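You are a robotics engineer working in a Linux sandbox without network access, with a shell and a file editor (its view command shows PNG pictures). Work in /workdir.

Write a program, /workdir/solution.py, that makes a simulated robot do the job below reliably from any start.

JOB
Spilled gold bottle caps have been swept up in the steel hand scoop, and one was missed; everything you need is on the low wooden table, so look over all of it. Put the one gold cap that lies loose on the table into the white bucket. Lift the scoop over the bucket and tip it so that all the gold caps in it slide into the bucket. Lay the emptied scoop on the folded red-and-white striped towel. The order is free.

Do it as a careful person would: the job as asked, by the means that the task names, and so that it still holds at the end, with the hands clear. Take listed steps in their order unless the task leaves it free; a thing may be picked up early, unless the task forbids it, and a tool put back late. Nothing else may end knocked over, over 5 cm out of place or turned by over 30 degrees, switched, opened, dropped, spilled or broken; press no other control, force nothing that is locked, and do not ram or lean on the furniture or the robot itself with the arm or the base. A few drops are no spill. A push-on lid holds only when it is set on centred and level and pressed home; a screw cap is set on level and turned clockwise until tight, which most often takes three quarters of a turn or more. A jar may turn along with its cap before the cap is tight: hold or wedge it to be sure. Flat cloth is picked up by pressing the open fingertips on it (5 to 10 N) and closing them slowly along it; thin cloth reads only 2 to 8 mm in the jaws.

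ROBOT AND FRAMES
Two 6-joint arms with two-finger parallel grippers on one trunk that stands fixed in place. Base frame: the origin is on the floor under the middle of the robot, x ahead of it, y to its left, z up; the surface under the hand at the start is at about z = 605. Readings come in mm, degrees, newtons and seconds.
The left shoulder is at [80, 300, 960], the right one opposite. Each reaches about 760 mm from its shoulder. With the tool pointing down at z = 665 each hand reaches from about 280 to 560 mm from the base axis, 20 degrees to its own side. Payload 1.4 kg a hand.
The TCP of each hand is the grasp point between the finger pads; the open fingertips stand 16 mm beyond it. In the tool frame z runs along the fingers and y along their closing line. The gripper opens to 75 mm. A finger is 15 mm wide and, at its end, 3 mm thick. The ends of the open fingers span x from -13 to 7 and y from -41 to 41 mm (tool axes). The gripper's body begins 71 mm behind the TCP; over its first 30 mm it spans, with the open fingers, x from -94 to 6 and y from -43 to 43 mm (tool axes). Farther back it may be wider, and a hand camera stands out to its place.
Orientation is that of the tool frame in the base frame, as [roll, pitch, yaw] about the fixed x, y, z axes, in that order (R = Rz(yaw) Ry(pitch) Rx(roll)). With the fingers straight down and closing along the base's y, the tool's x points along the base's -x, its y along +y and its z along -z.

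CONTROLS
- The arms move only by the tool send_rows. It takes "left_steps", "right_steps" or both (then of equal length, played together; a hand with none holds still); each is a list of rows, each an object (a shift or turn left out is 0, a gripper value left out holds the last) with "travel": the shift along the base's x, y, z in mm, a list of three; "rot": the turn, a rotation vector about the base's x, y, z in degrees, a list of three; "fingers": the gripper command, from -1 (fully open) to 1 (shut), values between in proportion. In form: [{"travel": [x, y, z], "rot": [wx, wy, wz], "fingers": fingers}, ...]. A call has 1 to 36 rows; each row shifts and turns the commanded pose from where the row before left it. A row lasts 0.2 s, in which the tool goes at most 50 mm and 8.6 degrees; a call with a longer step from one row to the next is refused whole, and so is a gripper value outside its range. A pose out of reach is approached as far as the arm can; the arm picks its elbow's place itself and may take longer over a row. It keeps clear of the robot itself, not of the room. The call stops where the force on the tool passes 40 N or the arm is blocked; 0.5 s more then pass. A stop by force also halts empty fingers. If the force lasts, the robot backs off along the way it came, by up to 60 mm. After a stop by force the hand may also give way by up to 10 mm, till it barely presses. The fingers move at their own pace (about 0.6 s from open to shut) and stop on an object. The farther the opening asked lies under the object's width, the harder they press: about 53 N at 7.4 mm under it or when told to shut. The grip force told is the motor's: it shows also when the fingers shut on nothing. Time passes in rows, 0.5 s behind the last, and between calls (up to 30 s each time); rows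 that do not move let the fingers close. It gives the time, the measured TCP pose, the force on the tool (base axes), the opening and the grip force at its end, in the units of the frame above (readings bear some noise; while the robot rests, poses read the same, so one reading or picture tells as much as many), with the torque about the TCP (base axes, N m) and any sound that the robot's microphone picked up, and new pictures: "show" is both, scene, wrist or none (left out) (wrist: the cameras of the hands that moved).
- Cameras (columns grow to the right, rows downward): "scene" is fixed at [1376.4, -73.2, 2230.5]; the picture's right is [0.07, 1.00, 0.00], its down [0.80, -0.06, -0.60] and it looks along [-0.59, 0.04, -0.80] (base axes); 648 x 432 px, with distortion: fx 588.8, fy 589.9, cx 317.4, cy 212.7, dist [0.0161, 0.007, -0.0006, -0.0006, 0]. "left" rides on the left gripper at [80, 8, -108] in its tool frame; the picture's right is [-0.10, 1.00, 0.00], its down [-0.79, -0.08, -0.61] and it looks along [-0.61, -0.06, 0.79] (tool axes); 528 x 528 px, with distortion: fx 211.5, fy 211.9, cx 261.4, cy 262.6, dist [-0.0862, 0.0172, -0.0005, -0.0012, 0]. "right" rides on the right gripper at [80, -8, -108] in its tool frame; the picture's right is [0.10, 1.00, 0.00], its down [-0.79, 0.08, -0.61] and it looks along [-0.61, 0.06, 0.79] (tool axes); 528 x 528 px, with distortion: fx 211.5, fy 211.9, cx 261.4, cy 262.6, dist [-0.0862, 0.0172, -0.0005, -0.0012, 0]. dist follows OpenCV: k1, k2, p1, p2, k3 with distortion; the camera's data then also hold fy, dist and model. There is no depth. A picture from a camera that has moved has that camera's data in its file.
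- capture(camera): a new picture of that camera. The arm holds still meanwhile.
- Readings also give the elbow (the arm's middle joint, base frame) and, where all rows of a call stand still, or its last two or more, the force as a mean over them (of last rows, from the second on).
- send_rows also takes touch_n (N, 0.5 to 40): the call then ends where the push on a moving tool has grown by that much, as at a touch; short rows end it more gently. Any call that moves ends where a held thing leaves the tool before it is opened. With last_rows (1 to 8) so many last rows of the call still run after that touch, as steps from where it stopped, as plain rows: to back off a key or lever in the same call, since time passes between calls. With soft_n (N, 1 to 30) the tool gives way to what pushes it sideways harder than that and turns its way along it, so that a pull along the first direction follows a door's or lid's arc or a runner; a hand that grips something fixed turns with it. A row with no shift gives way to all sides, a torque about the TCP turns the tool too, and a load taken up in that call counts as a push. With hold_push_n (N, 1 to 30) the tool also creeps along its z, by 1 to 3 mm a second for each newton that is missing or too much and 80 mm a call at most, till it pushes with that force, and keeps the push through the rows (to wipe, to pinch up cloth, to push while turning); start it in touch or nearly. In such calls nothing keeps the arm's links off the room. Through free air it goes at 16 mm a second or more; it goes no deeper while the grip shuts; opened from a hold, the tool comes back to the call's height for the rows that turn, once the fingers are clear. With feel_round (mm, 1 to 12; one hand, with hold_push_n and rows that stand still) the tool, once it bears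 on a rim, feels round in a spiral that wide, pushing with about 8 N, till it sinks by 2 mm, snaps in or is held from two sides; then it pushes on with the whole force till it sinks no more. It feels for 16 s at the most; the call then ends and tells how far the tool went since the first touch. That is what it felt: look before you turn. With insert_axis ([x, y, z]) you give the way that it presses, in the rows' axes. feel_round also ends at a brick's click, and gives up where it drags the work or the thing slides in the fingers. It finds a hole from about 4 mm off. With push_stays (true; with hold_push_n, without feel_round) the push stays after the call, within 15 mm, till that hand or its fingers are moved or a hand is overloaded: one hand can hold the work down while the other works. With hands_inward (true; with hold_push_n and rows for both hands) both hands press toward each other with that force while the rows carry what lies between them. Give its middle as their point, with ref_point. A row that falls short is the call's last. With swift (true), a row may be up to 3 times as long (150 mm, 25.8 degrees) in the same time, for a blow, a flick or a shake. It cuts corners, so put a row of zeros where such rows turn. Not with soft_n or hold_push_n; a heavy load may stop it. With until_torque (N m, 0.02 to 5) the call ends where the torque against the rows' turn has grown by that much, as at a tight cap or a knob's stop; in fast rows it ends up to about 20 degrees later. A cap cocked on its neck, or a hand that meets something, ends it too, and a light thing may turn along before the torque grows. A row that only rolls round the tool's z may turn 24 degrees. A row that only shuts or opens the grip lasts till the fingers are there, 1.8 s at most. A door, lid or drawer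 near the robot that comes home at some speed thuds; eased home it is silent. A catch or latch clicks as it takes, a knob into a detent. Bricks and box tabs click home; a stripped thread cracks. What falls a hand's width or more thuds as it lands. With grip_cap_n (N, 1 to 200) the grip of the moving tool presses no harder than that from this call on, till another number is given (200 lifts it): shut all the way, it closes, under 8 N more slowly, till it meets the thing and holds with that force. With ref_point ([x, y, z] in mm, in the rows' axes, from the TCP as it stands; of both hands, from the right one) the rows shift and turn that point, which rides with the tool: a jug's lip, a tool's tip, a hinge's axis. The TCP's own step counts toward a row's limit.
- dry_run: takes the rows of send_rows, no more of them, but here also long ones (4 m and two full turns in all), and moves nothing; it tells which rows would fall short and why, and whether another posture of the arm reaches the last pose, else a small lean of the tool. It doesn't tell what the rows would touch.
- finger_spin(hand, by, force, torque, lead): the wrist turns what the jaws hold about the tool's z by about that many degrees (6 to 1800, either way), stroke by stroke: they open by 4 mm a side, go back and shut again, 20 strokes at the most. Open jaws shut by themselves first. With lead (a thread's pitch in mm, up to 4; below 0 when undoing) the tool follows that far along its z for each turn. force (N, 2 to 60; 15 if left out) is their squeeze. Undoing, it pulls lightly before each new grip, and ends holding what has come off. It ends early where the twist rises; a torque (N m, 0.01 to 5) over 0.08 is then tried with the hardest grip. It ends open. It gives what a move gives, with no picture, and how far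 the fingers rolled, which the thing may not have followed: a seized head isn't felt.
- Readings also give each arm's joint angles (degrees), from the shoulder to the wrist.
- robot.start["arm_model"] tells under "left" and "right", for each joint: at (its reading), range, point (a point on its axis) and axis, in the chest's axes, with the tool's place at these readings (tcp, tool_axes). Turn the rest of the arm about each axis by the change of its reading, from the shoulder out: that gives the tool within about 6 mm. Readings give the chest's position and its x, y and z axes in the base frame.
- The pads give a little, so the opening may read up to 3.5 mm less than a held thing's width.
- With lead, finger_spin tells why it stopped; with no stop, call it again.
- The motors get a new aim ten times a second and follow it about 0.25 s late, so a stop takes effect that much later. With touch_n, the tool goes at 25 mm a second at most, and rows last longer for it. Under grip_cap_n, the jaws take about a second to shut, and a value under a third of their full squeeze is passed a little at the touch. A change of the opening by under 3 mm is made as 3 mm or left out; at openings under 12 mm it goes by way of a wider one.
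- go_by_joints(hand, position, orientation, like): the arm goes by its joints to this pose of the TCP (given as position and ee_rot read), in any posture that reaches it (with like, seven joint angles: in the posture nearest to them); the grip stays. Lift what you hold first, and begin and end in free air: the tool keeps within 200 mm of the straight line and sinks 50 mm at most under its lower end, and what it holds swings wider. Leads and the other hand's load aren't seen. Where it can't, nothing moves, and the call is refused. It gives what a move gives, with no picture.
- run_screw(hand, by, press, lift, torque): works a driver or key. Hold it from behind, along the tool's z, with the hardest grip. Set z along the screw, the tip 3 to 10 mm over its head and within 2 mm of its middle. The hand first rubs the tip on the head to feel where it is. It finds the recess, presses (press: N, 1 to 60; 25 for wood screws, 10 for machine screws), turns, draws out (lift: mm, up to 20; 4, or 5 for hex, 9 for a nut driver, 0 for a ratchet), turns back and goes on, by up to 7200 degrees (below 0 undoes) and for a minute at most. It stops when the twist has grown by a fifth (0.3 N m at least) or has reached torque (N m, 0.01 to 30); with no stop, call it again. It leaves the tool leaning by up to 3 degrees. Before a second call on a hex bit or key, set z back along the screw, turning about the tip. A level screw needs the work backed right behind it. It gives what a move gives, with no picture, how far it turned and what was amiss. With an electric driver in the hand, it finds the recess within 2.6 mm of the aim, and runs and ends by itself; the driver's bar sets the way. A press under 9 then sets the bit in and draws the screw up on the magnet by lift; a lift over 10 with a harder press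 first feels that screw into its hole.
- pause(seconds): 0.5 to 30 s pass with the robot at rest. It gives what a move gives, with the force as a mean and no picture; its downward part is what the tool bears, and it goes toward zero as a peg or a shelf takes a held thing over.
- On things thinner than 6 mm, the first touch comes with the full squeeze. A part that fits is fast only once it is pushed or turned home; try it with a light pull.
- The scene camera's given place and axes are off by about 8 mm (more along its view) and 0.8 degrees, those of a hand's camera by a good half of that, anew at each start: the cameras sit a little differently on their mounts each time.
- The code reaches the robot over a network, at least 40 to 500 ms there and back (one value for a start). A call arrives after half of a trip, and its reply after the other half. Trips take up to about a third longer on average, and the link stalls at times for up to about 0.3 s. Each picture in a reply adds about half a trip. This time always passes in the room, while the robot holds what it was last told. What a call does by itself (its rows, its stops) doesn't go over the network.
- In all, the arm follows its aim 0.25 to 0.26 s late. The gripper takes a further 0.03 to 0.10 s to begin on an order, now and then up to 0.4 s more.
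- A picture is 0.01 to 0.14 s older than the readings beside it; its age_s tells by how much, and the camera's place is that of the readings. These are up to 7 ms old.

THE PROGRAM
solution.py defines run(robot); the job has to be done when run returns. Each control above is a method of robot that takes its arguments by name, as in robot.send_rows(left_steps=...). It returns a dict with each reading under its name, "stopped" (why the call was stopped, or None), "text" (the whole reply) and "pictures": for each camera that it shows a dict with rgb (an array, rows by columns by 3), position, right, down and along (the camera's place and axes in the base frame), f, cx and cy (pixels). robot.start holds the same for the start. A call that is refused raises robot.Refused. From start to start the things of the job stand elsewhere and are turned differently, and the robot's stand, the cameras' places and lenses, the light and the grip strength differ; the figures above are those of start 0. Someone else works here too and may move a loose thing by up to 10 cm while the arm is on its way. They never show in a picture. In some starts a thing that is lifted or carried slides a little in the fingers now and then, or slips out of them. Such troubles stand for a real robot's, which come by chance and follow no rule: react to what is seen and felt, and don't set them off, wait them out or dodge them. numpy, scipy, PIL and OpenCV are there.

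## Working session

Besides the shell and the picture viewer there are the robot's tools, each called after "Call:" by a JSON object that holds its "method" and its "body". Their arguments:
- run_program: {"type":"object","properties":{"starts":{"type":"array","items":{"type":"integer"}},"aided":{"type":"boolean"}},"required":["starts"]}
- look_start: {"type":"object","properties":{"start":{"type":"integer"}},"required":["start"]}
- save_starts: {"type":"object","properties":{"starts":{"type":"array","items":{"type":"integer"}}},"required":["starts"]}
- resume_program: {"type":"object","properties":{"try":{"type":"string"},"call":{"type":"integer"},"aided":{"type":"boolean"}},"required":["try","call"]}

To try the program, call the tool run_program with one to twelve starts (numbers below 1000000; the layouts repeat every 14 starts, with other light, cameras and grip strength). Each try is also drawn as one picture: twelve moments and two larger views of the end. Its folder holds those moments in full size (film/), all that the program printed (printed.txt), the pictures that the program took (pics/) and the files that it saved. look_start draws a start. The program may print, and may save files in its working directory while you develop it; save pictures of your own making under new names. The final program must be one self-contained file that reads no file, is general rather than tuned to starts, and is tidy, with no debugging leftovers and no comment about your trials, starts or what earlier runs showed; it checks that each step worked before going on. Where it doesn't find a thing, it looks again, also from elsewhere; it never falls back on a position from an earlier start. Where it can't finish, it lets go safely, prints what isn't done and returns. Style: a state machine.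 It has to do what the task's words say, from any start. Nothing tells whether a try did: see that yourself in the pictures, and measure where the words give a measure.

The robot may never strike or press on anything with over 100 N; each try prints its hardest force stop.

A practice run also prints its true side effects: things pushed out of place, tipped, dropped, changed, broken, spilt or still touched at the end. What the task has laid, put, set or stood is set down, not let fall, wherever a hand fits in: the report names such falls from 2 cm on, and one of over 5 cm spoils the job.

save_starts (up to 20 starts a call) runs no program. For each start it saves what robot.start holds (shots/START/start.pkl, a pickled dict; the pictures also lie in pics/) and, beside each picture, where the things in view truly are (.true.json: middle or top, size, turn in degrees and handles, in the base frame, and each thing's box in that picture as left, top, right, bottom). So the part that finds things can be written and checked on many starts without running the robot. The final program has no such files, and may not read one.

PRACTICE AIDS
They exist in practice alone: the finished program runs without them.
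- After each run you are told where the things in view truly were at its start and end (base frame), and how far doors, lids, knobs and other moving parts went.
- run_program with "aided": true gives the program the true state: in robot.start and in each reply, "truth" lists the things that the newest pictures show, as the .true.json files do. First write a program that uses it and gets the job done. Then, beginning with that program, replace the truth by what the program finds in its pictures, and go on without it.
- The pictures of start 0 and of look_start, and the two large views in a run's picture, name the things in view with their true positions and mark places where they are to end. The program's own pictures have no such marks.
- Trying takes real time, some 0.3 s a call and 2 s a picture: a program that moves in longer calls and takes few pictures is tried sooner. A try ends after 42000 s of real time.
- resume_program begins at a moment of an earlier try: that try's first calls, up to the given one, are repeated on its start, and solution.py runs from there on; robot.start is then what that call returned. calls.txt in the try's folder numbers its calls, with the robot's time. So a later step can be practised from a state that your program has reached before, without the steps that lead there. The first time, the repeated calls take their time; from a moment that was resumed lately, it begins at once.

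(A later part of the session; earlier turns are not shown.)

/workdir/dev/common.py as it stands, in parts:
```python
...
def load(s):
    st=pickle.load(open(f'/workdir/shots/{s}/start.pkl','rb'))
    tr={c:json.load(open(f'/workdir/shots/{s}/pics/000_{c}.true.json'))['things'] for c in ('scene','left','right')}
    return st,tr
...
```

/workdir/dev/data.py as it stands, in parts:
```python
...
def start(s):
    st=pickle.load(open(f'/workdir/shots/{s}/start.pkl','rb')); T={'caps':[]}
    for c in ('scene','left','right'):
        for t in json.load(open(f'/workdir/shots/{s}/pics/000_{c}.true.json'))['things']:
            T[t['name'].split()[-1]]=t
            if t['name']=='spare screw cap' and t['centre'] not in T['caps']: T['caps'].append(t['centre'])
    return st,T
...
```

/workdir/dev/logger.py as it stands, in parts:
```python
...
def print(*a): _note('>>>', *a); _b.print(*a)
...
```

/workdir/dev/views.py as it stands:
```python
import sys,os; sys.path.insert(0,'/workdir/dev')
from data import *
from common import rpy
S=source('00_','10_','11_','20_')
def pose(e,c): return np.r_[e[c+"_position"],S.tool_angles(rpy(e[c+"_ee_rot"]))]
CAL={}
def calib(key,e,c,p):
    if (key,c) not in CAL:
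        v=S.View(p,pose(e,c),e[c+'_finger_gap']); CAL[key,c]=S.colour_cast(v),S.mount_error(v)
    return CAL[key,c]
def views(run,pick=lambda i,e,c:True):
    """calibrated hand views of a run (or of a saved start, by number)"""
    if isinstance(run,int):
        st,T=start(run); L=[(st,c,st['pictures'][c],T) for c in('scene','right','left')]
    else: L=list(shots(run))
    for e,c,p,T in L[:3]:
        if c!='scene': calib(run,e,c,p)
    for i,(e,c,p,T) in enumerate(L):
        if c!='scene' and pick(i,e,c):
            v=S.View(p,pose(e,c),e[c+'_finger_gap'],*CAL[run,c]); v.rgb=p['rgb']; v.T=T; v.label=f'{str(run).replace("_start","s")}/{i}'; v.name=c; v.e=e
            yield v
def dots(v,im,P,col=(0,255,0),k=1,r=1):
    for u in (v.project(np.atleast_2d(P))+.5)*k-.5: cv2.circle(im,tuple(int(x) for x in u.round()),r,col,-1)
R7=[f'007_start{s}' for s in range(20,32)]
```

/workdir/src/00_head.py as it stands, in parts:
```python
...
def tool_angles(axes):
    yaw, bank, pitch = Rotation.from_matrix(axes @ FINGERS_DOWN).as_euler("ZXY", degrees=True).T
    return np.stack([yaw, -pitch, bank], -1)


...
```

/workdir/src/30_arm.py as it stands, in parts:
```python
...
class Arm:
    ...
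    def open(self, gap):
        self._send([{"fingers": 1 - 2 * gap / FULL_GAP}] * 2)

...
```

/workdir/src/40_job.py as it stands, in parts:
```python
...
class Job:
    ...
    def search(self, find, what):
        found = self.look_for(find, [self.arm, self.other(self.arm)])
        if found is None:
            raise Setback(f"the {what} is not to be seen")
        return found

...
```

Call:
{"method": "run_program", "body": {"starts": [125,126,127,128,129,130,131,132,134,135,136,138], "aided": true}}

```text
start 125: the program ran to its end; ended at 180 s after 114 calls; force stops 0; side effects: none; picture: runs/022_start125/film.png
truly, at the start (base frame, mm): spare screw cap middle [449.0, -345.0, 613.0], turned 21.0 degrees; bucket middle [500.0, -50.0, 737.0], turned -90.0 degrees; flour scoop middle [450.0, 260.0, 626.0], turned 0.0 degrees; spare screw cap middle [450.0, 258.0, 622.0], turned -90.0 degrees; spare screw cap middle [414.0, 259.0, 621.0], turned -90.0 degrees; folded tea towel middle [340.0, 120.0, 613.0], turned -90.0 degrees; bucket handle middle [367.0, -50.0, 843.0], turned to 93.0 degrees (shut 93.0, open -93.0)
truly, at the end (base frame, mm): bucket middle [501.0, -50.0, 737.0], turned -90.0 degrees; flour scoop middle [350.0, 118.0, 642.0], turned 56.0 degrees; spare screw cap middle [442.0, -112.0, 625.0], turned -42.0 degrees; folded tea towel middle [340.0, 120.0, 613.0], turned -90.0 degrees; bucket handle middle [368.0, -50.0, 843.0], turned to 93.0 degrees (shut 93.0, open -93.0)
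truly, parts that move: bucket handle turns from 93 (shut) to -93 (open) degrees: 93 at the start, 93 to 93 on the way, 93 at the end
The job is done.

start 126: the program ran to its end; ended at 195 s after 118 calls; force stops 0; side effects: none; picture: runs/022_start126/film.png
truly, at the start (base frame, mm): spare screw cap middle [353.0, -267.0, 613.0], turned -49.0 degrees; bucket middle [550.0, -50.0, 737.0], turned -90.0 degrees; flour scoop middle [500.0, 260.0, 626.0], turned 0.0 degrees; spare screw cap middle [500.0, 258.0, 622.0], turned -90.0 degrees; spare screw cap middle [464.0, 259.0, 621.0], turned -90.0 degrees; folded tea towel middle [390.0, 120.0, 613.0], turned -90.0 degrees; bucket handle middle [417.0, -50.0, 843.0], turned to 93.0 degrees (shut 93.0, open -93.0)
truly, at the end (base frame, mm): bucket middle [550.0, -50.0, 737.0], turned -90.0 degrees; flour scoop middle [387.0, 129.0, 642.0], turned 60.0 degrees; spare screw cap middle [498.0, -86.0, 617.0], turned -49.0 degrees; folded tea towel middle [390.0, 120.0, 613.0], turned -90.0 degrees; bucket handle middle [417.0, -50.0, 843.0], turned to 93.0 degrees (shut 93.0, open -93.0)
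truly, parts that move: bucket handle turns from 93 (shut) to -93 (open) degrees: 93 at the start, 93 to 93 on the way, 93 at the end
The job is done.

start 127: the program ran to its end; ended at 270 s after 157 calls; force stops 0; side effects: none; picture: runs/022_start127/film.png
truly, at the start (base frame, mm): spare screw cap middle [444.0, -321.0, 613.0], turned -10.0 degrees; bucket middle [500.0, -100.0, 737.0], turned -90.0 degrees; flour scoop middle [450.0, 210.0, 626.0], turned 0.0 degrees; spare screw cap middle [450.0, 208.0, 622.0], turned -90.0 degrees; spare screw cap middle [414.0, 209.0, 621.0], turned -90.0 degrees; folded tea towel middle [340.0, 70.0, 613.0], turned -90.0 degrees; bucket handle middle [367.0, -100.0, 843.0], turned to 93.0 degrees (shut 93.0, open -93.0)
truly, at the end (base frame, mm): bucket middle [497.0, -97.0, 737.0], turned -88.0 degrees; flour scoop middle [345.0, 71.0, 642.0], turned 65.0 degrees; spare screw cap middle [435.0, -152.0, 617.0], turned -75.0 degrees; spare screw cap middle [444.0, -97.0, 617.0], turned -2.0 degrees; folded tea towel middle [340.0, 70.0, 613.0], turned -90.0 degrees; bucket handle middle [364.0, -102.0, 843.0], turned to 93.0 degrees (shut 93.0, open -93.0)
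truly, parts that move: bucket handle turns from 93 (shut) to -93 (open) degrees: 93 at the start, 93 to 93 on the way, 93 at the end
PICK_CAP: the cap is no longer there
The job is done.

start 128: the program ran to its end; ended at 211 s after 115 calls; force stops 0; side effects: none; picture: runs/022_start128/film.png
truly, at the start (base frame, mm): spare screw cap middle [389.0, -207.0, 613.0], turned -135.0 degrees; bucket middle [500.0, 0.0, 737.0], turned -90.0 degrees; flour scoop middle [450.0, 310.0, 626.0], turned 0.0 degrees; spare screw cap middle [450.0, 308.0, 622.0], turned -90.0 degrees; spare screw cap middle [414.0, 309.0, 621.0], turned -90.0 degrees; folded tea towel middle [340.0, 170.0, 613.0], turned -90.0 degrees; bucket handle middle [367.0, 0.0, 843.0], turned to 93.0 degrees (shut 93.0, open -93.0)
truly, at the end (base frame, mm): bucket middle [425.0, -55.0, 737.0], turned -96.0 degrees; flour scoop middle [344.0, 178.0, 643.0], turned 44.0 degrees; folded tea towel middle [340.0, 170.0, 613.0], turned -90.0 degrees; bucket handle middle [293.0, -40.0, 843.0], turned to 93.0 degrees (shut 93.0, open -93.0)
truly, parts that move: bucket handle turns from 93 (shut) to -93 (open) degrees: 93 at the start, 93 to 93 on the way, 93 at the end
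The job is done.

start 129: the program ran to its end; ended at 187 s after 112 calls; force stops 0; side effects: none; picture: runs/022_start129/film.png
truly, at the start (base frame, mm): spare screw cap middle [365.0, -329.0, 613.0], turned 62.0 degrees; bucket middle [511.0, -127.0, 737.0], turned -4.0 degrees; flour scoop middle [450.0, 260.0, 626.0], turned 0.0 degrees; spare screw cap middle [450.0, 258.0, 622.0], turned -90.0 degrees; spare screw cap middle [414.0, 259.0, 621.0], turned -90.0 degrees; folded tea towel middle [340.0, 120.0, 613.0], turned -90.0 degrees; bucket handle middle [501.0, -259.0, 843.0], turned to 93.0 degrees (shut 93.0, open -93.0)
truly, at the end (base frame, mm): bucket middle [513.0, -127.0, 737.0], turned -4.0 degrees; flour scoop middle [349.0, 122.0, 642.0], turned 44.0 degrees; spare screw cap middle [442.0, -166.0, 617.0], turned -152.0 degrees; folded tea towel middle [340.0, 120.0, 613.0], turned -90.0 degrees; bucket handle middle [503.0, -259.0, 843.0], turned to 93.0 degrees (shut 93.0, open -93.0)
truly, parts that move: bucket handle turns from 93 (shut) to -93 (open) degrees: 93 at the start, 93 to 93 on the way, 93 at the end
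The job is done.

start 130: the program ran to its end; ended at 190 s after 116 calls; force stops 0; side effects: none; picture: runs/022_start130/film.png
truly, at the start (base frame, mm): spare screw cap middle [501.0, -229.0, 613.0], turned 133.0 degrees; bucket middle [500.0, -50.0, 737.0], turned -90.0 degrees; flour scoop middle [450.0, 260.0, 626.0], turned 0.0 degrees; spare screw cap middle [450.0, 258.0, 622.0], turned -90.0 degrees; spare screw cap middle [414.0, 259.0, 621.0], turned -90.0 degrees; folded tea towel middle [340.0, 120.0, 613.0], turned -90.0 degrees; bucket handle middle [367.0, -50.0, 843.0], turned to 93.0 degrees (shut 93.0, open -93.0)
truly, at the end (base frame, mm): spare screw cap middle [538.0, -88.0, 617.0], turned -46.0 degrees; bucket middle [500.0, -50.0, 737.0], turned -90.0 degrees; flour scoop middle [336.0, 130.0, 643.0], turned 53.0 degrees; spare screw cap middle [486.0, -126.0, 617.0], turned 78.0 degrees; folded tea towel middle [340.0, 120.0, 613.0], turned -90.0 degrees; bucket handle middle [367.0, -50.0, 843.0], turned to 93.0 degrees (shut 93.0, open -93.0)
truly, parts that move: bucket handle turns from 93 (shut) to -93 (open) degrees: 93 at the start, 93 to 93 on the way, 93 at the end
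The job is done.

start 131: the program ran to its end; ended at 252 s after 123 calls; force stops 0; side effects: none; picture: runs/022_start131/film.png
truly, at the start (base frame, mm): spare screw cap middle [437.0, -258.0, 613.0], turned 36.0 degrees; bucket middle [550.0, -50.0, 737.0], turned -90.0 degrees; flour scoop middle [500.0, 260.0, 626.0], turned 0.0 degrees; spare screw cap middle [500.0, 258.0, 622.0], turned -90.0 degrees; spare screw cap middle [464.0, 259.0, 621.0], turned -90.0 degrees; folded tea towel middle [390.0, 120.0, 613.0], turned -90.0 degrees; bucket handle middle [417.0, -50.0, 843.0], turned to 93.0 degrees (shut 93.0, open -93.0)
truly, at the end (base frame, mm): bucket middle [518.0, -92.0, 737.0], turned -95.0 degrees; flour scoop middle [399.0, 116.0, 642.0], turned 43.0 degrees; folded tea towel middle [390.0, 120.0, 613.0], turned -90.0 degrees; bucket handle middle [386.0, -80.0, 843.0], turned to 93.0 degrees (shut 93.0, open -93.0)
truly, parts that move: bucket handle turns from 93 (shut) to -93 (open) degrees: 93 at the start, 93 to 93 on the way, 93 at the end
The job is done.

start 132: the program ran to its end; ended at 180 s after 113 calls; force stops 0; side effects: none; picture: runs/022_start132/film.png
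truly, at the start (base frame, mm): spare screw cap middle [348.0, -255.0, 613.0], turned 3.0 degrees; bucket middle [500.0, -50.0, 737.0], turned -90.0 degrees; flour scoop middle [450.0, 260.0, 626.0], turned 0.0 degrees; spare screw cap middle [450.0, 258.0, 622.0], turned -90.0 degrees; spare screw cap middle [414.0, 259.0, 621.0], turned -90.0 degrees; folded tea towel middle [340.0, 120.0, 613.0], turned -90.0 degrees; bucket handle middle [367.0, -50.0, 843.0], turned to 93.0 degrees (shut 93.0, open -93.0)
truly, at the end (base frame, mm): bucket middle [501.0, -49.0, 737.0], turned -89.0 degrees; flour scoop middle [350.0, 125.0, 642.0], turned 57.0 degrees; folded tea towel middle [340.0, 120.0, 613.0], turned -90.0 degrees; bucket handle middle [368.0, -51.0, 843.0], turned to 93.0 degrees (shut 93.0, open -93.0)
truly, parts that move: bucket handle turns from 93 (shut) to -93 (open) degrees: 93 at the start, 93 to 93 on the way, 93 at the end
The job is done.

start 134: the program ran to its end; ended at 207 s after 118 calls; force stops 0; side effects: none; picture: runs/022_start134/film.png
truly, at the start (base frame, mm): spare screw cap middle [317.0, -263.0, 613.0], turned -74.0 degrees; bucket middle [500.0, -50.0, 737.0], turned -90.0 degrees; flour scoop middle [450.0, 260.0, 626.0], turned 0.0 degrees; spare screw cap middle [450.0, 258.0, 622.0], turned -90.0 degrees; spare screw cap middle [414.0, 259.0, 621.0], turned -90.0 degrees; folded tea towel middle [340.0, 120.0, 613.0], turned -90.0 degrees; bucket handle middle [367.0, -50.0, 843.0], turned to 93.0 degrees (shut 93.0, open -93.0)
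truly, at the end (base frame, mm): bucket middle [497.0, -48.0, 737.0], turned -89.0 degrees; flour scoop middle [347.0, 127.0, 642.0], turned 53.0 degrees; folded tea towel middle [340.0, 120.0, 613.0], turned -90.0 degrees; bucket handle middle [364.0, -51.0, 843.0], turned to 93.0 degrees (shut 93.0, open -93.0)
truly, parts that move: bucket handle turns from 93 (shut) to -93 (open) degrees: 93 at the start, 93 to 93 on the way, 93 at the end
The job is done.

start 135: the program ran to its end; ended at 190 s after 118 calls; force stops 0; side effects: none; picture: runs/022_start135/film.png
truly, at the start (base frame, mm): spare screw cap middle [417.0, -272.0, 613.0], turned -173.0 degrees; bucket middle [550.0, -100.0, 737.0], turned -90.0 degrees; flour scoop middle [500.0, 210.0, 626.0], turned 0.0 degrees; spare screw cap middle [500.0, 208.0, 622.0], turned -90.0 degrees; spare screw cap middle [464.0, 209.0, 621.0], turned -90.0 degrees; folded tea towel middle [390.0, 70.0, 613.0], turned -90.0 degrees; bucket handle middle [417.0, -100.0, 843.0], turned to 93.0 degrees (shut 93.0, open -93.0)
truly, at the end (base frame, mm): bucket middle [551.0, -100.0, 737.0], turned -90.0 degrees; flour scoop middle [394.0, 79.0, 642.0], turned 76.0 degrees; folded tea towel middle [390.0, 70.0, 613.0], turned -90.0 degrees; bucket handle middle [418.0, -100.0, 843.0], turned to 93.0 degrees (shut 93.0, open -93.0)
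truly, parts that move: bucket handle turns from 93 (shut) to -93 (open) degrees: 93 at the start, 93 to 93 on the way, 93 at the end
The job is done.

start 136: the program ran to its end; ended at 318 s after 160 calls; force stops 6, the hardest at 40 N; side effects: none; picture: runs/022_start136/film.png
truly, at the start (base frame, mm): spare screw cap middle [523.0, -227.0, 613.0], turned -90.0 degrees; bucket middle [600.0, -50.0, 737.0], turned -90.0 degrees; flour scoop middle [550.0, 260.0, 626.0], turned 0.0 degrees; spare screw cap middle [550.0, 258.0, 622.0], turned -90.0 degrees; spare screw cap middle [514.0, 259.0, 621.0], turned -90.0 degrees; folded tea towel middle [440.0, 120.0, 613.0], turned -90.0 degrees; bucket handle middle [467.0, -50.0, 843.0], turned to 93.0 degrees (shut 93.0, open -93.0)
truly, at the end (base frame, mm): spare screw cap middle [431.0, -186.0, 621.0], turned -26.0 degrees; bucket middle [600.0, -50.0, 737.0], turned -90.0 degrees; flour scoop middle [429.0, 101.0, 642.0], turned -121.0 degrees; folded tea towel middle [440.0, 120.0, 613.0], turned -90.0 degrees; bucket handle middle [468.0, -50.0, 843.0], turned to 93.0 degrees (shut 93.0, open -93.0)
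truly, parts that move: bucket handle turns from 93 (shut) to -93 (open) degrees: 93 at the start, 93 to 93 on the way, 93 at the end
PUT_CAP: stopped in row 2 (right hand): the force on the tool passed its limit at 40 N (the readings are from after the stop)
RECOVER: stopped in row 11 (right hand): the force on the tool passed its limit at 40 N (the readings are from after the stop)
RECOVER: stopped in row 10 (right hand): the force on the tool passed its limit at 40 N (the readings are from after the stop)
RECOVER: stopped in row 17 (right hand): the force on the tool passed its limit at 40 N (the readings are from after the stop)
PUT_CAP: stopped in row 19 (right hand): the force on the tool passed its limit at 40 N (the readings are from after the stop)
PUT_CAP: the hand does not get down into the bucket
PUT_CAP: stopped in row 2 (right hand): the force on the tool passed its limit at 40 N (the readings are from after the stop)
LET_GO: stopped in row 9 (right hand): the held thing left the tool
POUR: stopped in row 7 (left hand): the held thing left the tool
Not done: a loose cap is not in the bucket.

start 138: the program ran to its end; ended at 243 s after 117 calls; force stops 0; side effects: none; picture: runs/022_start138/film.png
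truly, at the start (base frame, mm): spare screw cap middle [530.0, -283.0, 613.0], turned -80.0 degrees; bucket middle [550.0, -50.0, 737.0], turned -90.0 degrees; flour scoop middle [500.0, 260.0, 626.0], turned 0.0 degrees; spare screw cap middle [500.0, 258.0, 622.0], turned -90.0 degrees; spare screw cap middle [464.0, 259.0, 621.0], turned -90.0 degrees; folded tea towel middle [390.0, 120.0, 613.0], turned -90.0 degrees; bucket handle middle [417.0, -50.0, 843.0], turned to 93.0 degrees (shut 93.0, open -93.0)
truly, at the end (base frame, mm): bucket middle [550.0, -51.0, 737.0], turned -90.0 degrees; flour scoop middle [375.0, 128.0, 643.0], turned 68.0 degrees; folded tea towel middle [390.0, 120.0, 613.0], turned -90.0 degrees; bucket handle middle [417.0, -51.0, 843.0], turned to 93.0 degrees (shut 93.0, open -93.0)
truly, parts that move: bucket handle turns from 93 (shut) to -93 (open) degrees: 93 at the start, 93 to 93 on the way, 93 at the end
The job is done.
```

```bash
cd /workdir && python dev/sum.py 022 | cut -c1-150 && cat dev/ctx && W=200 dev/ctx 022_start136 "PUT_CAP: stopped" 42 40 1
```

```text
022_start125 L13 t179 n114 bucket[1. 0.] towel[0. 0.] scoop-towel[10. -2. 29.] tilt2 in3 rel628. short0 
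022_start126 L0 t195 n118 bucket[0. 0.] towel[0. 0.] scoop-towel[-3.  9. 29.] tilt2 in3 rel636.3 short0 
022_start127 L1 t269 n157 bucket[-3.  3.] towel[0. 0.] scoop-towel[ 5.  1. 29.] tilt1 in3 rel622.9 short0 PICK_CAP: the cap is no longer there
022_start128 L2 t210 n115 bucket[-75. -55.] towel[0. 0.] scoop-towel[ 4.  8. 30.] tilt21 in3 rel628.1 short0 
022_start129 L3 t187 n112 bucket[2. 0.] towel[0. 0.] scoop-towel[ 9.  2. 29.] tilt0 in3 rel632.4 short0 
022_start130 L4 t189 n116 bucket[0. 0.] towel[0. 0.] scoop-towel[-4. 10. 30.] tilt21 in3 rel627.8 short0 
022_start131 L5 t250 n123 bucket[-32. -42.] towel[0. 0.] scoop-towel[ 9. -4. 29.] tilt0 in3 rel631.1 short0 
022_start132 L6 t180 n113 bucket[1. 1.] towel[0. 0.] scoop-towel[10.  5. 29.] tilt2 in3 rel626.7 short0 
022_start134 L8 t206 n118 bucket[-3.  2.] towel[0. 0.] scoop-towel[ 7.  7. 29.] tilt1 in3 rel625.3 short0 
022_start135 L9 t189 n118 bucket[1. 0.] towel[0. 0.] scoop-towel[ 4.  9. 29.] tilt1 in3 rel624.8 short0 
022_start136 L10 t318 n160 bucket[0. 0.] towel[0. 0.] scoop-towel[-11. -19.  29.] tilt0 in2 rel- short2 PUT_CAP: stopped in row 2 (right hand): the fo
022_start138 L12 t241 n117 bucket[ 0. -1.] towel[0. 0.] scoop-towel[-15.   8.  30.] tilt22 in3 rel633.5 short0 
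#!/bin/bash
# ctx RUN PATTERN BEFORE [AFTER] [COUNT]
/workdir/dev/pr $1 400 | sed "s/'//g; s/, (\[/ [/; s/ , / /g; s/, / /g; s/pick_scoop>/ps>/; s/pick_cap>/pc>/; s/grasp>approach/g>a/; s/capture //; s/find_//" | grep -v follow_bucket | grep -B$3 -A${4:-0} -m${5:-1} -- "$2" | cut -c1-${W:-170}
#9 left pic6 pc>post_watcher
 mount_error [-4.2 5.6 4.5]
 bucket [599.7 -58.2]
#10 t19.9 r pc>measure_bucket>travel n12 [ 517.8 -100.4 950.6 23 18.1 0.1] F[-11.5 -5.7 -4.3] g75.1/0.1 
#11 right pic7 pc>measure_bucket
 mount_error [-1.6 -2.4 -0.8]
 bucket [610.1 -41.7]
#12 t22.6 r pc>open n2 [519.2 -99.7 950.2 23.1 18.3 0.1] F[4.4 1.7 2.2] g62.1/0.1 
#13 t26.7 r pc>g>a>travel n13 [ 524.6 -267.3 937.8 -50.7 1.7 5.4] F[-8.4 -0.2 -3] g62.1/0 
 mount_error [-3.9 5.4 5.1]
 bucket [598.8 -57.2]
#15 t30.3 r pc>g>a n8 [ 533.1 -263.9 766 -49 0.2 3.1] F[0.3 -0.5 -0.4] g62.1/0.1 
 mount_error [-3.6 5.3 5.2]
 bucket [597.6 -58.1]
#17 right pic10 pc>g>a
 mount_error [-2.9 -1.9 1.2]
 cap Cap(middle=([ 533.4 -227 613 ]) axis=None)
#18 t34.6 r pc>g>a n8 [ 533.7 -226.8 661.1 -53 -0 0.6] F[-9.8 -1.4 2.6] g62.1/0.2 
#19 right pic11 pc>g>a
 cap Cap(middle=([ 526.6 -224.3 613 ]) axis=None)
#20 t36.6 r pc>g>a n3 [ 519.9 -223.5 648.6 -53.2 -0.8 -0.8] F[5.1 -0.5 -1.9] g62.1/0 
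#21 t37.8 r pc>grasp>lower n2 [ 534.6 -221.8 655.5 -53.2 0.4 1.1] F[-7.6 -1.7 3.7] g62.1/0 
#22 t39.1 r pc>grasp>lower n2 [ 525.3 -222.8 643.5 -53.2 0 0.4] F[2.7 0.2 -0.1] g62.1/0.1 
#23 t40.3 r pc>grasp>lower n2 [ 523.2 -222.9 636.1 -53.2 -0.2 0.2] F[-6.5 -0.6 2.5] g62.1/0 
#24 t41.6 r pc>grasp>lower n2 [ 526.5 -222.4 628.5 -53.1 -0 0.5] F[-5.8 -1.1 3.3] g62.1/0 
#25 t42.8 r pc>grasp>lower n2 [ 524.5 -222.5 621.6 -53.1 -0.2 0.3] F[-7.9 -0.7 4.5] g61.8/0.2 
#26 t44 r pc>grasp>lower n2 [ 525.2 -222.5 621.1 -53.2 -0.4 -0.1] F[-7.4 -0.5 4.7] g61.8/0 
#27 t45.3 r pc>grasp>lower n2 [ 525.8 -222.5 622.4 -53.2 -0.3 0.1] F[10.1 -0.4 -2.8] g61.8/0 
#28 right pic12 pc>grasp
 cap Cap(middle=([ 525.8 -223.6 613 ]) axis=None)
#29 t49.2 r pc>grasp>grip n3 [ 525.6 -223.4 622.8 -53.3 -0.1 0.1] F[-4.2 -0.1 2.5] g31.9/16.1 
#30 t52.7 r put_cap>retreat n13 [ 524.6 -267.6 924.9 -51 0.6 4.2] F[-1.2 0.7 -2.1] g31.6/16.4 
#31 t60.4 r put_cap>approach>travel n30 [628.3 -48.7 940.6 141.9 -10.4 -26.2] F[-8.5 -4.9 -2.2] g31.6/16.5 
 truth {caps: [[633 -56 918] [550 258 622] [514 259 621]]}
 bucket [598.2 -57.9]
#33 right pic14 put_cap>approach
 bucket [614.7 -32.5]
#34 t63.8 r put_cap>approach n3 [631.6 -43.2 941 142.5 -10.7 -26.5] F[-9.6 -5.6 -3.4] g31.6/16.2 
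#35 t68.2 r put_cap n17 [634.8 -26.6 694.6 141.7 -3.9 -22.3] F[-2.4 -2.5 1.4] g31.6/15.5 
#36 t69.4 r put_cap>lower n2 [624.1 -31.5 670.3 141.3 -3 -20.3] F[9.7 5.3 -2.8] g31.6/16.6 
#37 t70.8 r put_cap>lower n2 [638.5 -22.5 698.7 141.9 -2.9 -22.9] F[-14.4 -5.8 6.2] g31.6/16.2 
#38 t71.9 r put_cap>lower n2 [616.6 -33.4 674.7 141.1 -0.6 -18 ] F[9.3 4.6 -4.3] g31.6/15.7 STOP in row 2 (right hand): the force on the tool passed its limit at 40 
>>> PUT_CAP: stopped in row 2 (right hand): the force on the tool passed its limit at 40 N (the readings are from after the stop)
#39 t74.9 r recover>retreat n16 [631.8 -41.2 789.2 140.9 -6.7 -18.2] F[-2.5 -1.3 -0.3] g31.6/16 STOP in row 11 (right hand): the force on the tool passed its limit at 4 
>>> RECOVER: stopped in row 11 (right hand): the force on the tool passed its limit at 40 N (the readings are from after the stop)
#40 t78.1 r recover>retreat n10 [622.1 -47 905.7 141.4 -7.8 -21.1] F[5.8 2.9 -0.5] g31.6/15.9 STOP in row 10 (right hand): the force on the tool passed its limit at 4 
>>> RECOVER: stopped in row 10 (right hand): the force on the tool passed its limit at 40 N (the readings are from after the stop)
#41 t80.3 r recover>retreat n4 [634.9 -38.3 944 143.2 -11.3 -27.3] F[7.1 3.1 0.4] g31.3/16.4 
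#42 pause recover>rest
#43 t86.1 r recover>measure_bucket>travel n19 [541 -83.6 925.4 44.9 15.8 -9.2] F[-11.3 -4.9 -6.8] g31.3/16 STOP in row 17 (right hand): the force on the tool passed its limit at 4 [right hand out of r
>>> RECOVER: stopped in row 17 (right hand): the force on the tool passed its limit at 40 N (the readings are from after the stop)
#44 pause recover>rest
#45 t89.7 r recover>measure_bucket>travel n6 [517.6 -81.5 971.4 25.3 21.6 -1.5] F[8.1 5.2 4.7] g31.3/16.1 
#46 right pic15 recover>measure_bucket
 truth {caps: [[518 -87 944] [550 258 622] [514 259 621]]}
 bucket [612.6 -40.3]
#47 t97 r put_cap>approach>travel n19 [608.4 -71.6 903.7 133.3 -2.3 -18.5] F[-7.1 -3.5 -5.2] g31.3/16.5 STOP in row 19 (right hand): the force on the tool passed its limit at 4 ["right hand out of rea
>>> PUT_CAP: stopped in row 19 (right hand): the force on the tool passed its limit at 40 N (the readings are from after the stop)
#48 pause recover>rest
#49 t102.8 r recover>measure_bucket>travel n17 [537 -72.6 969 24.9 23.7 -2.6] F[3.3 2.3 -1.4] g31.1/16.8 
#50 right pic16 recover>measure_bucket
 truth {caps: [[536 -81 932] [550 258 622] [514 259 621]]}
 bucket [632.8 -28.5]
>>> PUT_CAP: the hand does not get down into the bucket
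#51 pause recover>rest
#52 t106.8 r recover>measure_bucket>travel n3 [536.5 -72.7 953.5 24.8 22.1 -2.6] F[-24.6 -12.3 -15.3] g31.1/16.9 
#53 right pic17 recover>measure_bucket
 truth {caps: [[536 -81 921] [550 258 622] [514 259 621]]}
 bucket [613.1 -38.4]
#54 t110.3 r put_cap>approach>travel n19 [536.9 -71.5 934.1 25.3 20.2 -2.7] F[-15.8 -7.8 -10] g31.1/16.4 STOP in row 2 (right hand): the force on the tool passed its limit at 40 
>>> PUT_CAP: stopped in row 2 (right hand): the force on the tool passed its limit at 40 N (the readings are from after the stop)
#55 pause recover>rest
#56 t115.5 r let_go>travel n14 [ 534.6 -269.4 951.9 -50.5 4.3 7.5] F[-15.5 -0.6 -4.7] g31.1/16.8 
#57 t119.1 r let_go n15 [ 523.8 -266.6 796.7 -50 0.8 3.1] F[0 0.2 0.6] g0/7.9 STOP in row 9 (right hand): the held thing left the tool; the commanded [heard: thud]
>>> LET_GO: stopped in row 9 (right hand): the held thing left the tool
#58 t121.8 r recover>retreat n9 [ 531.3 -268.2 928.4 -50.6 1.7 5.3] F[9.9 0.6 1.4] g0/7 
#59 pause recover>rest
#60 t124.7 r recover>release>open n2 [ 531.5 -268.3 933.2 -50.7 2.1 5.8] F[1.8 0.7 0.6] g62.4/0 
#61 t127.6 r survey>search>look_for>travel n10 [ 330.8 -329.8 959.4 0.1 4.6 0.3] F[5.4 0.4 1.7] g62.4/0.1 
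#62 right pic18 survey>search>look_for
 truth {caps: [[431 -186 621] [550 258 622] [514 259 621]]}
 bucket [612.9 -60.3]
#63 t131.8 l survey>look_for>travel n12 [329.1 333 959.4 -0.2 5.3 0.1] F[-6 -0.3 -3.3] g75.1/0.1 
```

View /workdir/runs/022_start136/film.png

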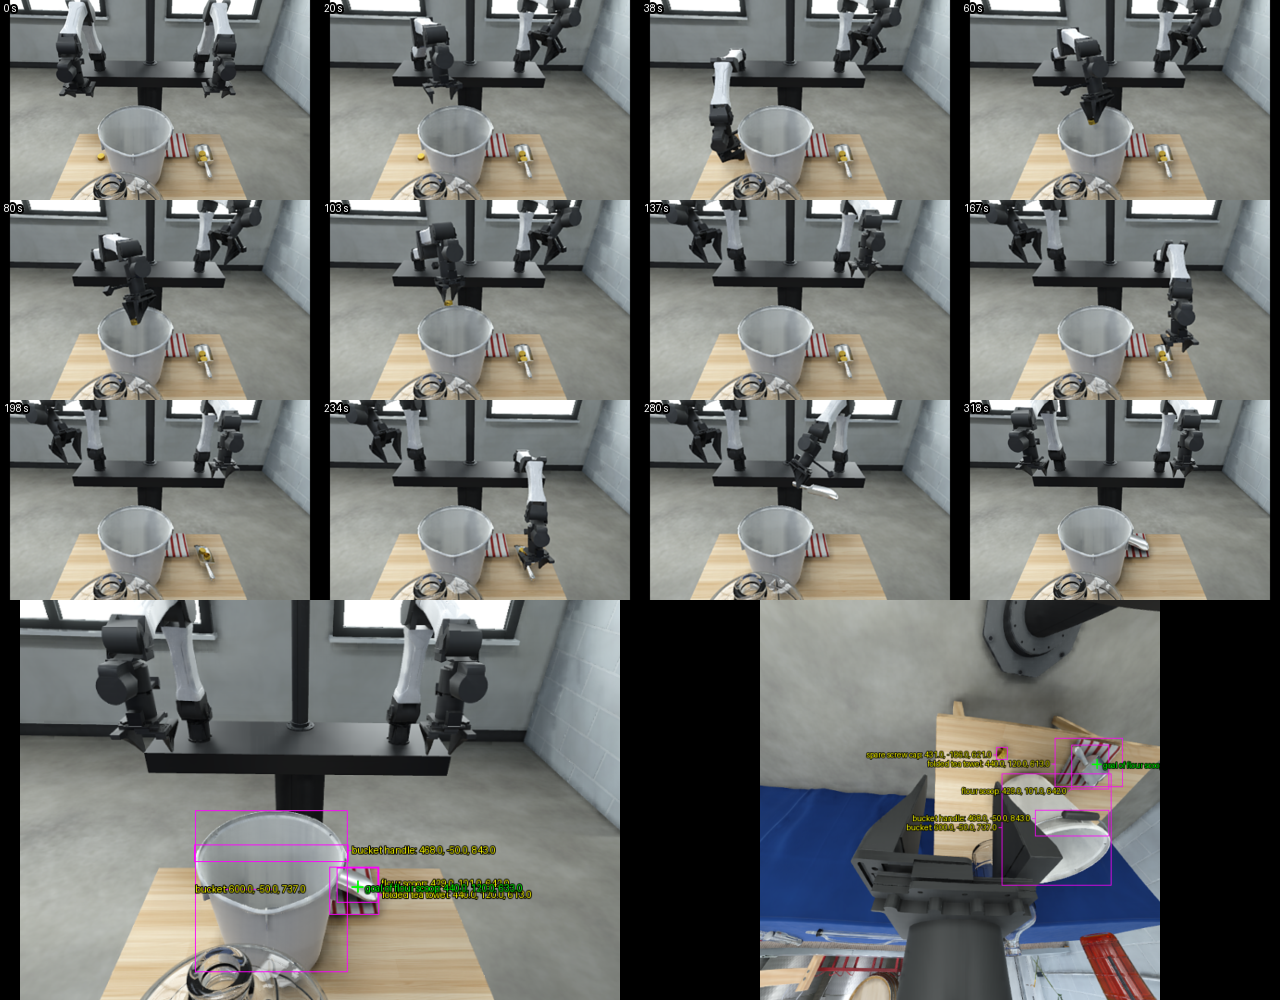

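```bash
cd /workdir && cat dev/data.py | head -40; cat > /tmp/j.py <<'E'
import sys,pickle,numpy as np; sys.path.insert(0,'/workdir/dev')
from views import S
from scipy.spatial.transform import Rotation as R
np.set_printoptions(precision=1,suppress=True,linewidth=200)
L=pickle.load(open(f'/workdir/runs/{sys.argv[1]}/log.pkl','rb')); h=sys.argv[2]
last=None
for e in L[int(sys.argv[3]):int(sys.argv[4])]:
    if e['time']==last: continue
    last=e['time']
    p=np.r_[e[h+'_position'],S.tool_angles(R.from_euler('xyz',e[h+'_ee_rot'],degrees=True).as_matrix())]
    print(e['n'],e['tag'][-22:],p[:3],np.array(e[h+'_joint angles']),np.array(e[h+'_contact_force']))
E
python /tmp/j.py 022_start136 right 9 58; grep -n "out of reach" runs/022_start136/trace.txt | sed 's/.*STOP//' | cut -c1-500
```

```text
import pickle,glob,sys,numpy as np,cv2,json,types
np.set_printoptions(precision=2,suppress=True,linewidth=220)
def source(*names):
    m=types.ModuleType('sol'); sys.modules['sol']=m
    for f in sorted(glob.glob('/workdir/src/*.py')):
        if not names or any(n in f for n in names): exec(compile(open(f).read(),f,'exec'),m.__dict__)
    return m
def shots(run):
    """(entry, camera name, picture, truth so far) for each picture of a run"""
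    d=glob.glob('/workdir/runs/'+run+'*')[0] if not run.startswith('/') else run
    T={}
    for e in pickle.load(open(d+'/log.pkl','rb')):
        if e.get('truth'):
            T=dict(T)
            for t in e['truth']: T[t['name'].split()[-1]]=t
            T['caps']=[t['centre'] for t in e['truth'] if t['name']=='spare screw cap']
        for c,p in e['pictures'].items():
            yield e,c,{**p,'rgb':cv2.imdecode(p['rgb'],1)},T
def start(s):
    st=pickle.load(open(f'/workdir/shots/{s}/start.pkl','rb')); T={'caps':[]}
    for c in ('scene','left','right'):
        for t in json.load(open(f'/workdir/shots/{s}/pics/000_{c}.true.json'))['things']:
            T[t['name'].split()[-1]]=t
            if t['name']=='spare screw cap' and t['centre'] not in T['caps']: T['caps'].append(t['centre'])
    return st,T
def tile(ims,out,cols,size):
    rows=(len(ims)+cols-1)//cols; W=np.zeros((rows*size,cols*size,3),np.uint8)
    for i,(lab,im) in enumerate(ims):
        im=np.clip(im,0,255).astype(np.uint8)
        if im.ndim==2: im=np.dstack([im]*3)
        k=size/max(im.shape[:2]); im=cv2.resize(im,None,fx=k,fy=k,interpolation=cv2.INTER_AREA if k<1 else cv2.INTER_CUBIC)[:size,:size].copy()
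        cv2.putText(im,str(lab),(2,12),0,0.42,(255,0,255),1,cv2.LINE_AA)
        W[(i//cols)*size:(i//cols)*size+im.shape[0],(i%cols)*size:(i%cols)*size+im.shape[1]]=im
    cv2.imwrite(out,W[...,::-1])
9 pick_cap>post_watcher [ 330.7 -328.7  958.3] [ -5.3   5.8   0.  102.8  67.1  89.9  -5.2] [2.7 0.2 0.5]
10 >measure_bucket>travel [ 517.8 -100.4  950.6] [23.5 50.1  0.  39.1 72.7 90.   0.4] [-11.5  -5.7  -4.3]
12 pick_cap>open [519.2 -99.7 950.2] [23.5 50.3  0.  38.9 72.6 90.   0.4] [4.4 1.7 2.2]
13 >grasp>approach>travel [ 524.6 -267.3  937.8] [-0.9 50.3  0.  42.1 82.4 87.9 50. ] [-8.4 -0.2 -3. ]
15 ick_cap>grasp>approach [ 533.1 -263.9  766. ] [-0.3 61.6  0.  60.5 55.4 88.1 48.7] [ 0.3 -0.5 -0.4]
18 ick_cap>grasp>approach [ 533.7 -226.8  661.1] [ 4.3 76.7  0.  55.2 47.5 89.7 57.3] [-9.8 -1.4  2.6]
20 ick_cap>grasp>approach [ 519.9 -223.5  648.6] [ 4.7 77.   0.  58.2 46.  89.7 57.9] [ 5.1 -0.5 -1.9]
21 pick_cap>grasp>lower [ 534.6 -221.8  655.5] [ 4.8 77.3  0.  55.5 46.1 89.7 58. ] [-7.6 -1.7  3.7]
22 pick_cap>grasp>lower [ 525.3 -222.8  643.5] [ 4.8 77.5  0.  58.1 44.  89.7 57.9] [ 2.7  0.2 -0.1]
23 pick_cap>grasp>lower [ 523.2 -222.9  636.1] [ 4.8 78.6  0.  57.8 43.5 89.7 58. ] [-6.5 -0.6  2.5]
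24 pick_cap>grasp>lower [ 526.5 -222.4  628.5] [ 4.8 80.3  0.  55.9 43.4 89.7 58. ] [-5.8 -1.1  3.3]
25 pick_cap>grasp>lower [ 524.5 -222.5  621.6] [ 4.8 81.4  0.  55.6 43.  89.7 58. ] [-7.9 -0.7  4.5]
26 pick_cap>grasp>lower [ 525.2 -222.5  621.1] [ 4.8 82.1  0.  54.  44.2 89.7 58. ] [-7.4 -0.5  4.7]
27 pick_cap>grasp>lower [ 525.8 -222.5  622.4] [ 4.8 81.8  0.  54.4 43.9 89.7 58. ] [10.1 -0.4 -2.8]
29 pick_cap>grasp>grip [ 525.6 -223.4  622.8] [ 4.7 81.5  0.  54.9 43.6 89.9 58.1] [-4.2 -0.1  2.5]
30 put_cap>retreat [ 524.6 -267.6  924.9] [-1.  52.1  0.  41.8 82.5 87.8 50.1] [-1.2  0.7 -2.1]
31 ut_cap>approach>travel [628.3 -48.7 940.6] [  27.4   58.3    0.    34.7   58.9   89.1 -111.9] [-8.5 -4.9 -2.2]
34 put_cap>approach [631.6 -43.2 941. ] [  27.7   60.6    0.    30.4   60.5   89.2 -112.1] [-9.6 -5.6 -3.4]
35 put_cap [634.8 -26.6 694.6] [  27.7   87.7    0.    29.    41.3   84.8 -112.1] [-2.4 -2.5  1.4]
36 put_cap>lower [624.1 -31.5 670.3] [  27.8   89.1    0.    30.8   40.2   84.8 -112.1] [ 9.7  5.3 -2.8]
37 put_cap>lower [638.5 -22.5 698.7] [  27.5   91.     0.    21.2   45.6   83.4 -112.5] [-14.4  -5.8   6.2]
38 put_cap>lower [616.6 -33.4 674.7] [  27.6   90.4    0.    26.    46.8   83.5 -112.5] [ 9.3  4.6 -4.3]
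39 recover>retreat [631.8 -41.2 789.2] [  27.8   78.6    0.    25.3   56.7   89.2 -111.9] [-2.5 -1.3 -0.3]
40 recover>retreat [622.1 -47.  905.7] [  27.7   66.6    0.    24.1   66.8   88.9 -112. ] [ 5.8  2.9 -0.5]
41 recover>retreat [634.9 -38.3 944. ] [  27.9   62.1    0.    27.5   61.1   89.1 -112.3] [7.1 3.1 0.4]
42 recover>rest [634.8 -38.3 944. ] [  27.9   62.     0.    27.5   61.1   89.1 -112.3] [6.5 3.7 1. ]
43 >measure_bucket>travel [541.  -83.6 925.4] [ 27.   63.7   0.   19.5  78.9  93.7 -19.8] [-11.3  -4.9  -6.8]
44 recover>rest [546.4 -80.5 934. ] [ 27.   64.1   0.   17.1  78.8  93.6 -19.8] [-1.3 -0.5 -3. ]
45 >measure_bucket>travel [517.6 -81.5 971.4] [26.1 49.2  0.  36.4 72.8 91.6  0.2] [8.1 5.2 4.7]
47 ut_cap>approach>travel [608.4 -71.6 903.7] [  25.8   65.2    0.    25.    71.5   86.7 -106.6] [-7.1 -3.5 -5.2]
48 recover>rest [612.6 -70.  903.7] [  25.7   63.7    0.    28.5   68.    86.7 -106.6] [12.1  6.   1.7]
49 >measure_bucket>travel [537.  -72.6 969. ] [26.4 58.   0.  20.7 77.6 92.9  0.4] [ 3.3  2.3 -1.4]
51 recover>rest [536.6 -73.1 965.9] [26.4 56.7  0.  24.1 75.8 93.   0.4] [-22.5 -10.5 -12.6]
52 >measure_bucket>travel [536.5 -72.7 953.5] [26.4 57.9  0.  24.5 75.6 93.   0.5] [-24.6 -12.3 -15.3]
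54 ut_cap>approach>travel [536.9 -71.5 934.1] [26.5 60.   0.  24.7 75.1 93.   0.2] [-15.8  -7.8 -10. ]
55 recover>rest [536.3 -71.8 936.3] [26.5 60.6  0.  22.9 76.3 93.   0.2] [8.  3.5 0.5]
56 let_go>travel [ 534.6 -269.4  951.9] [-0.9 50.   0.  39.2 82.3 88.5 50. ] [-15.5  -0.6  -4.7]
57 let_go [ 523.8 -266.6  796.7] [-0.5 55.7  0.  64.4 57.  88.6 49.5] [0.  0.2 0.6]
 in row 17 (right hand): the force on the tool passed its limit at 4 ['right hand out of reach, approached as far as the arm can: row 16 (row 16: joint 4 at its end (1 is at the shoulder); short by 6.0 mm and 7.0 degrees)']
 in row 19 (right hand): the force on the tool passed its limit at 4 ["right hand out of reach, approached as far as the arm can: row 18 (row 18: the arm can't take that pose from this posture; short by 12.0 mm and 4.0 degrees)"]
```

```bash
cd /workdir && cat > /tmp/k.py <<'E'
import sys,pickle,glob,re,numpy as np
np.set_printoptions(precision=0,suppress=True,linewidth=200)
rows=[]
for d in sorted(glob.glob('/workdir/runs/0*')):
    if int(d.split('/')[-1][:3])<11: continue
    try: L=pickle.load(open(d+'/log.pkl','rb'))
    except Exception: continue
    s=int(re.search(r'start(\d+)',d)[1])
    for e in L:
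        for h in 'left','right':
            if h+'_joint angles' in e and not e['pictures'] and ('lower' not in e['tag'] or 'put_cap' in e['tag']):
                rows.append((e[h+'_joint angles'][3],np.linalg.norm(e[h+'_contact_force']),s==136))
    if s%14==10:
        E=[e for e in L if e['tag'].startswith('put_cap') and not e['pictures']]
        print(d[-12:],'elbow',np.array([e['right_joint angles'][3] for e in E])[1:12],'z',np.array([e['right_position'][2] for e in E])[3:12],'F',np.array([np.linalg.norm(e['right_contact_force']) for e in E])[1:12])
r=np.array(rows)
for a,b in zip([10,25,30,35,40,45,50,60,80],[25,30,35,40,45,50,60,80,150]):
    k=(r[:,0]>=a)&(r[:,0]<b)&(r[:,2]==0)
    if k.sum(): print(a,b,k.sum(),np.percentile(r[k,1],[50,90,99,100]))
E
python /tmp/k.py; grep -h "force on the tool" runs/0*/printed.txt | cut -c1-60 | sort | uniq -c; sed -n 38,48p runs/022_start136/calls.txt | cut -c1-400
```

```text
/012_start38 elbow [] z [] F []
/013_start66 elbow [35. 34. 34. 33. 36. 29. 28. 30. 33.] z [686. 680. 659. 675. 659. 661. 927.] F [10. 11. 15. 16. 12.  6. 13. 11.  6.]
/014_start80 elbow [36. 37. 37. 36. 36. 37. 35. 37. 37. 38. 38.] z [697. 691. 682. 669. 669. 664. 664. 662. 661.] F [ 2.  6.  9. 12. 16. 15.  7. 10. 14.  7.  6.]
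/015_start94 elbow [36. 38. 40. 38. 37. 38. 38. 38. 41. 42. 42.] z [696. 688. 683. 670. 666. 665. 660. 659. 659.] F [ 6.  6. 10. 11.  2.  1. 17.  3.  7.  8.  3.]
/019_start80 elbow [36. 36. 35. 35. 34. 34. 35. 36. 38. 39. 39.] z [696. 688. 682. 673. 668. 663. 661. 659. 660.] F [12.  1. 13. 16. 10.  4.  7. 10. 12. 12.  5.]
/020_start94 elbow [37. 37. 39. 38. 34. 33. 36. 36. 39. 39. 39.] z [696. 682. 675. 668. 661. 660. 656. 656. 655.] F [ 1.  8.  2. 10. 15. 11. 10. 12.  8. 11. 12.]
021_start108 elbow [34. 38. 37. 40. 36. 37. 36. 38. 40. 41. 40.] z [701. 680. 681. 671. 666. 662. 660. 658. 659.] F [14. 11.  5.  6. 15.  6. 13. 12. 12. 13. 10.]
022_start136 elbow [35. 30. 29. 31. 21. 26. 25. 25.] z [695. 670. 699. 675. 904. 934.] F [10. 12.  4. 11. 17. 11.  9. 20.]
10 25 5 [6. 8. 8. 8.]
25 30 33 [ 6. 11. 13. 13.]
30 35 233 [ 7. 13. 15. 16.]
35 40 735 [ 8. 14. 16. 17.]
40 45 395 [ 8. 14. 16. 16.]
45 50 194 [ 7. 13. 15. 15.]
50 60 633 [ 7. 12. 14. 15.]
60 80 2093 [ 5.  9. 12. 15.]
80 150 11657 [ 3.  5.  8. 13.]
      1   #11 t17.7 r feel_down n15 [ 499.5 -227.5  641.6  -36.3   -
      1   #12 t18.9 r feel_down n14 [ 497.8 -228.2  640.5  -36.3   -
      1   #13 t20.2 r feel_down n14 [ 499.  -228.1  641.1  -36.3   -
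      1   #14 t21.4 r feel_down n14 [ 499.9 -227.8  641.8  -36.3   -
      1   #37 t57.9 r feel_down n12 [534.  -75.  642.1 146.4 -20.2  
      1   #38 t59.5 r feel_down n11 [534.1 -75.  641.8 146.5 -20.2  
      1   #39 t60.9 r feel_down n11 [534.  -74.5 641.7 146.4 -20.3  
      1   #40 t62.3 r feel_down n11 [533.9 -74.1 641.5 146.5 -20.3  
      1   #63 t98.5 l feel_down n16 [512.4 260.2 643.2  -0.3  -0.1  
      1   #64 t99.7 l feel_down n15 [513.5 259.9 643.6  -0.3   0.1  
      1   #65 t100.9 l feel_down n15 [513.2 259.  643.2  -0.4   0.1 
      1   #66 t102.1 l feel_down n15 [513.1 259.5 643.2  -0.3   0.1 
      1 PICK_CAP: stopped in row 1 (left hand): the force on the too
      1 PUT_CAP: stopped in row 19 (right hand): the force on the to
      2 PUT_CAP: stopped in row 2 (right hand): the force on the too
      1 RECOVER: stopped in row 10 (right hand): the force on the to
      1 RECOVER: stopped in row 11 (right hand): the force on the to
      1 RECOVER: stopped in row 17 (right hand): the force on the to
      1 stopped in row 12 (right hand): the force on the tool change
      1 touch right t 27.5 cmd [ 317. -263.  600.] err [-28.7 -17.5 
38 71.9 s send_rows
39 74.9 s send_rows
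40 78.1 s send_rows
41 80.3 s send_rows
42 81.6 s pause
43 86.1 s send_rows
44 87.4 s pause
45 89.7 s send_rows
46 90.1 s capture
47 97.0 s send_rows
48 98.3 s pause
```

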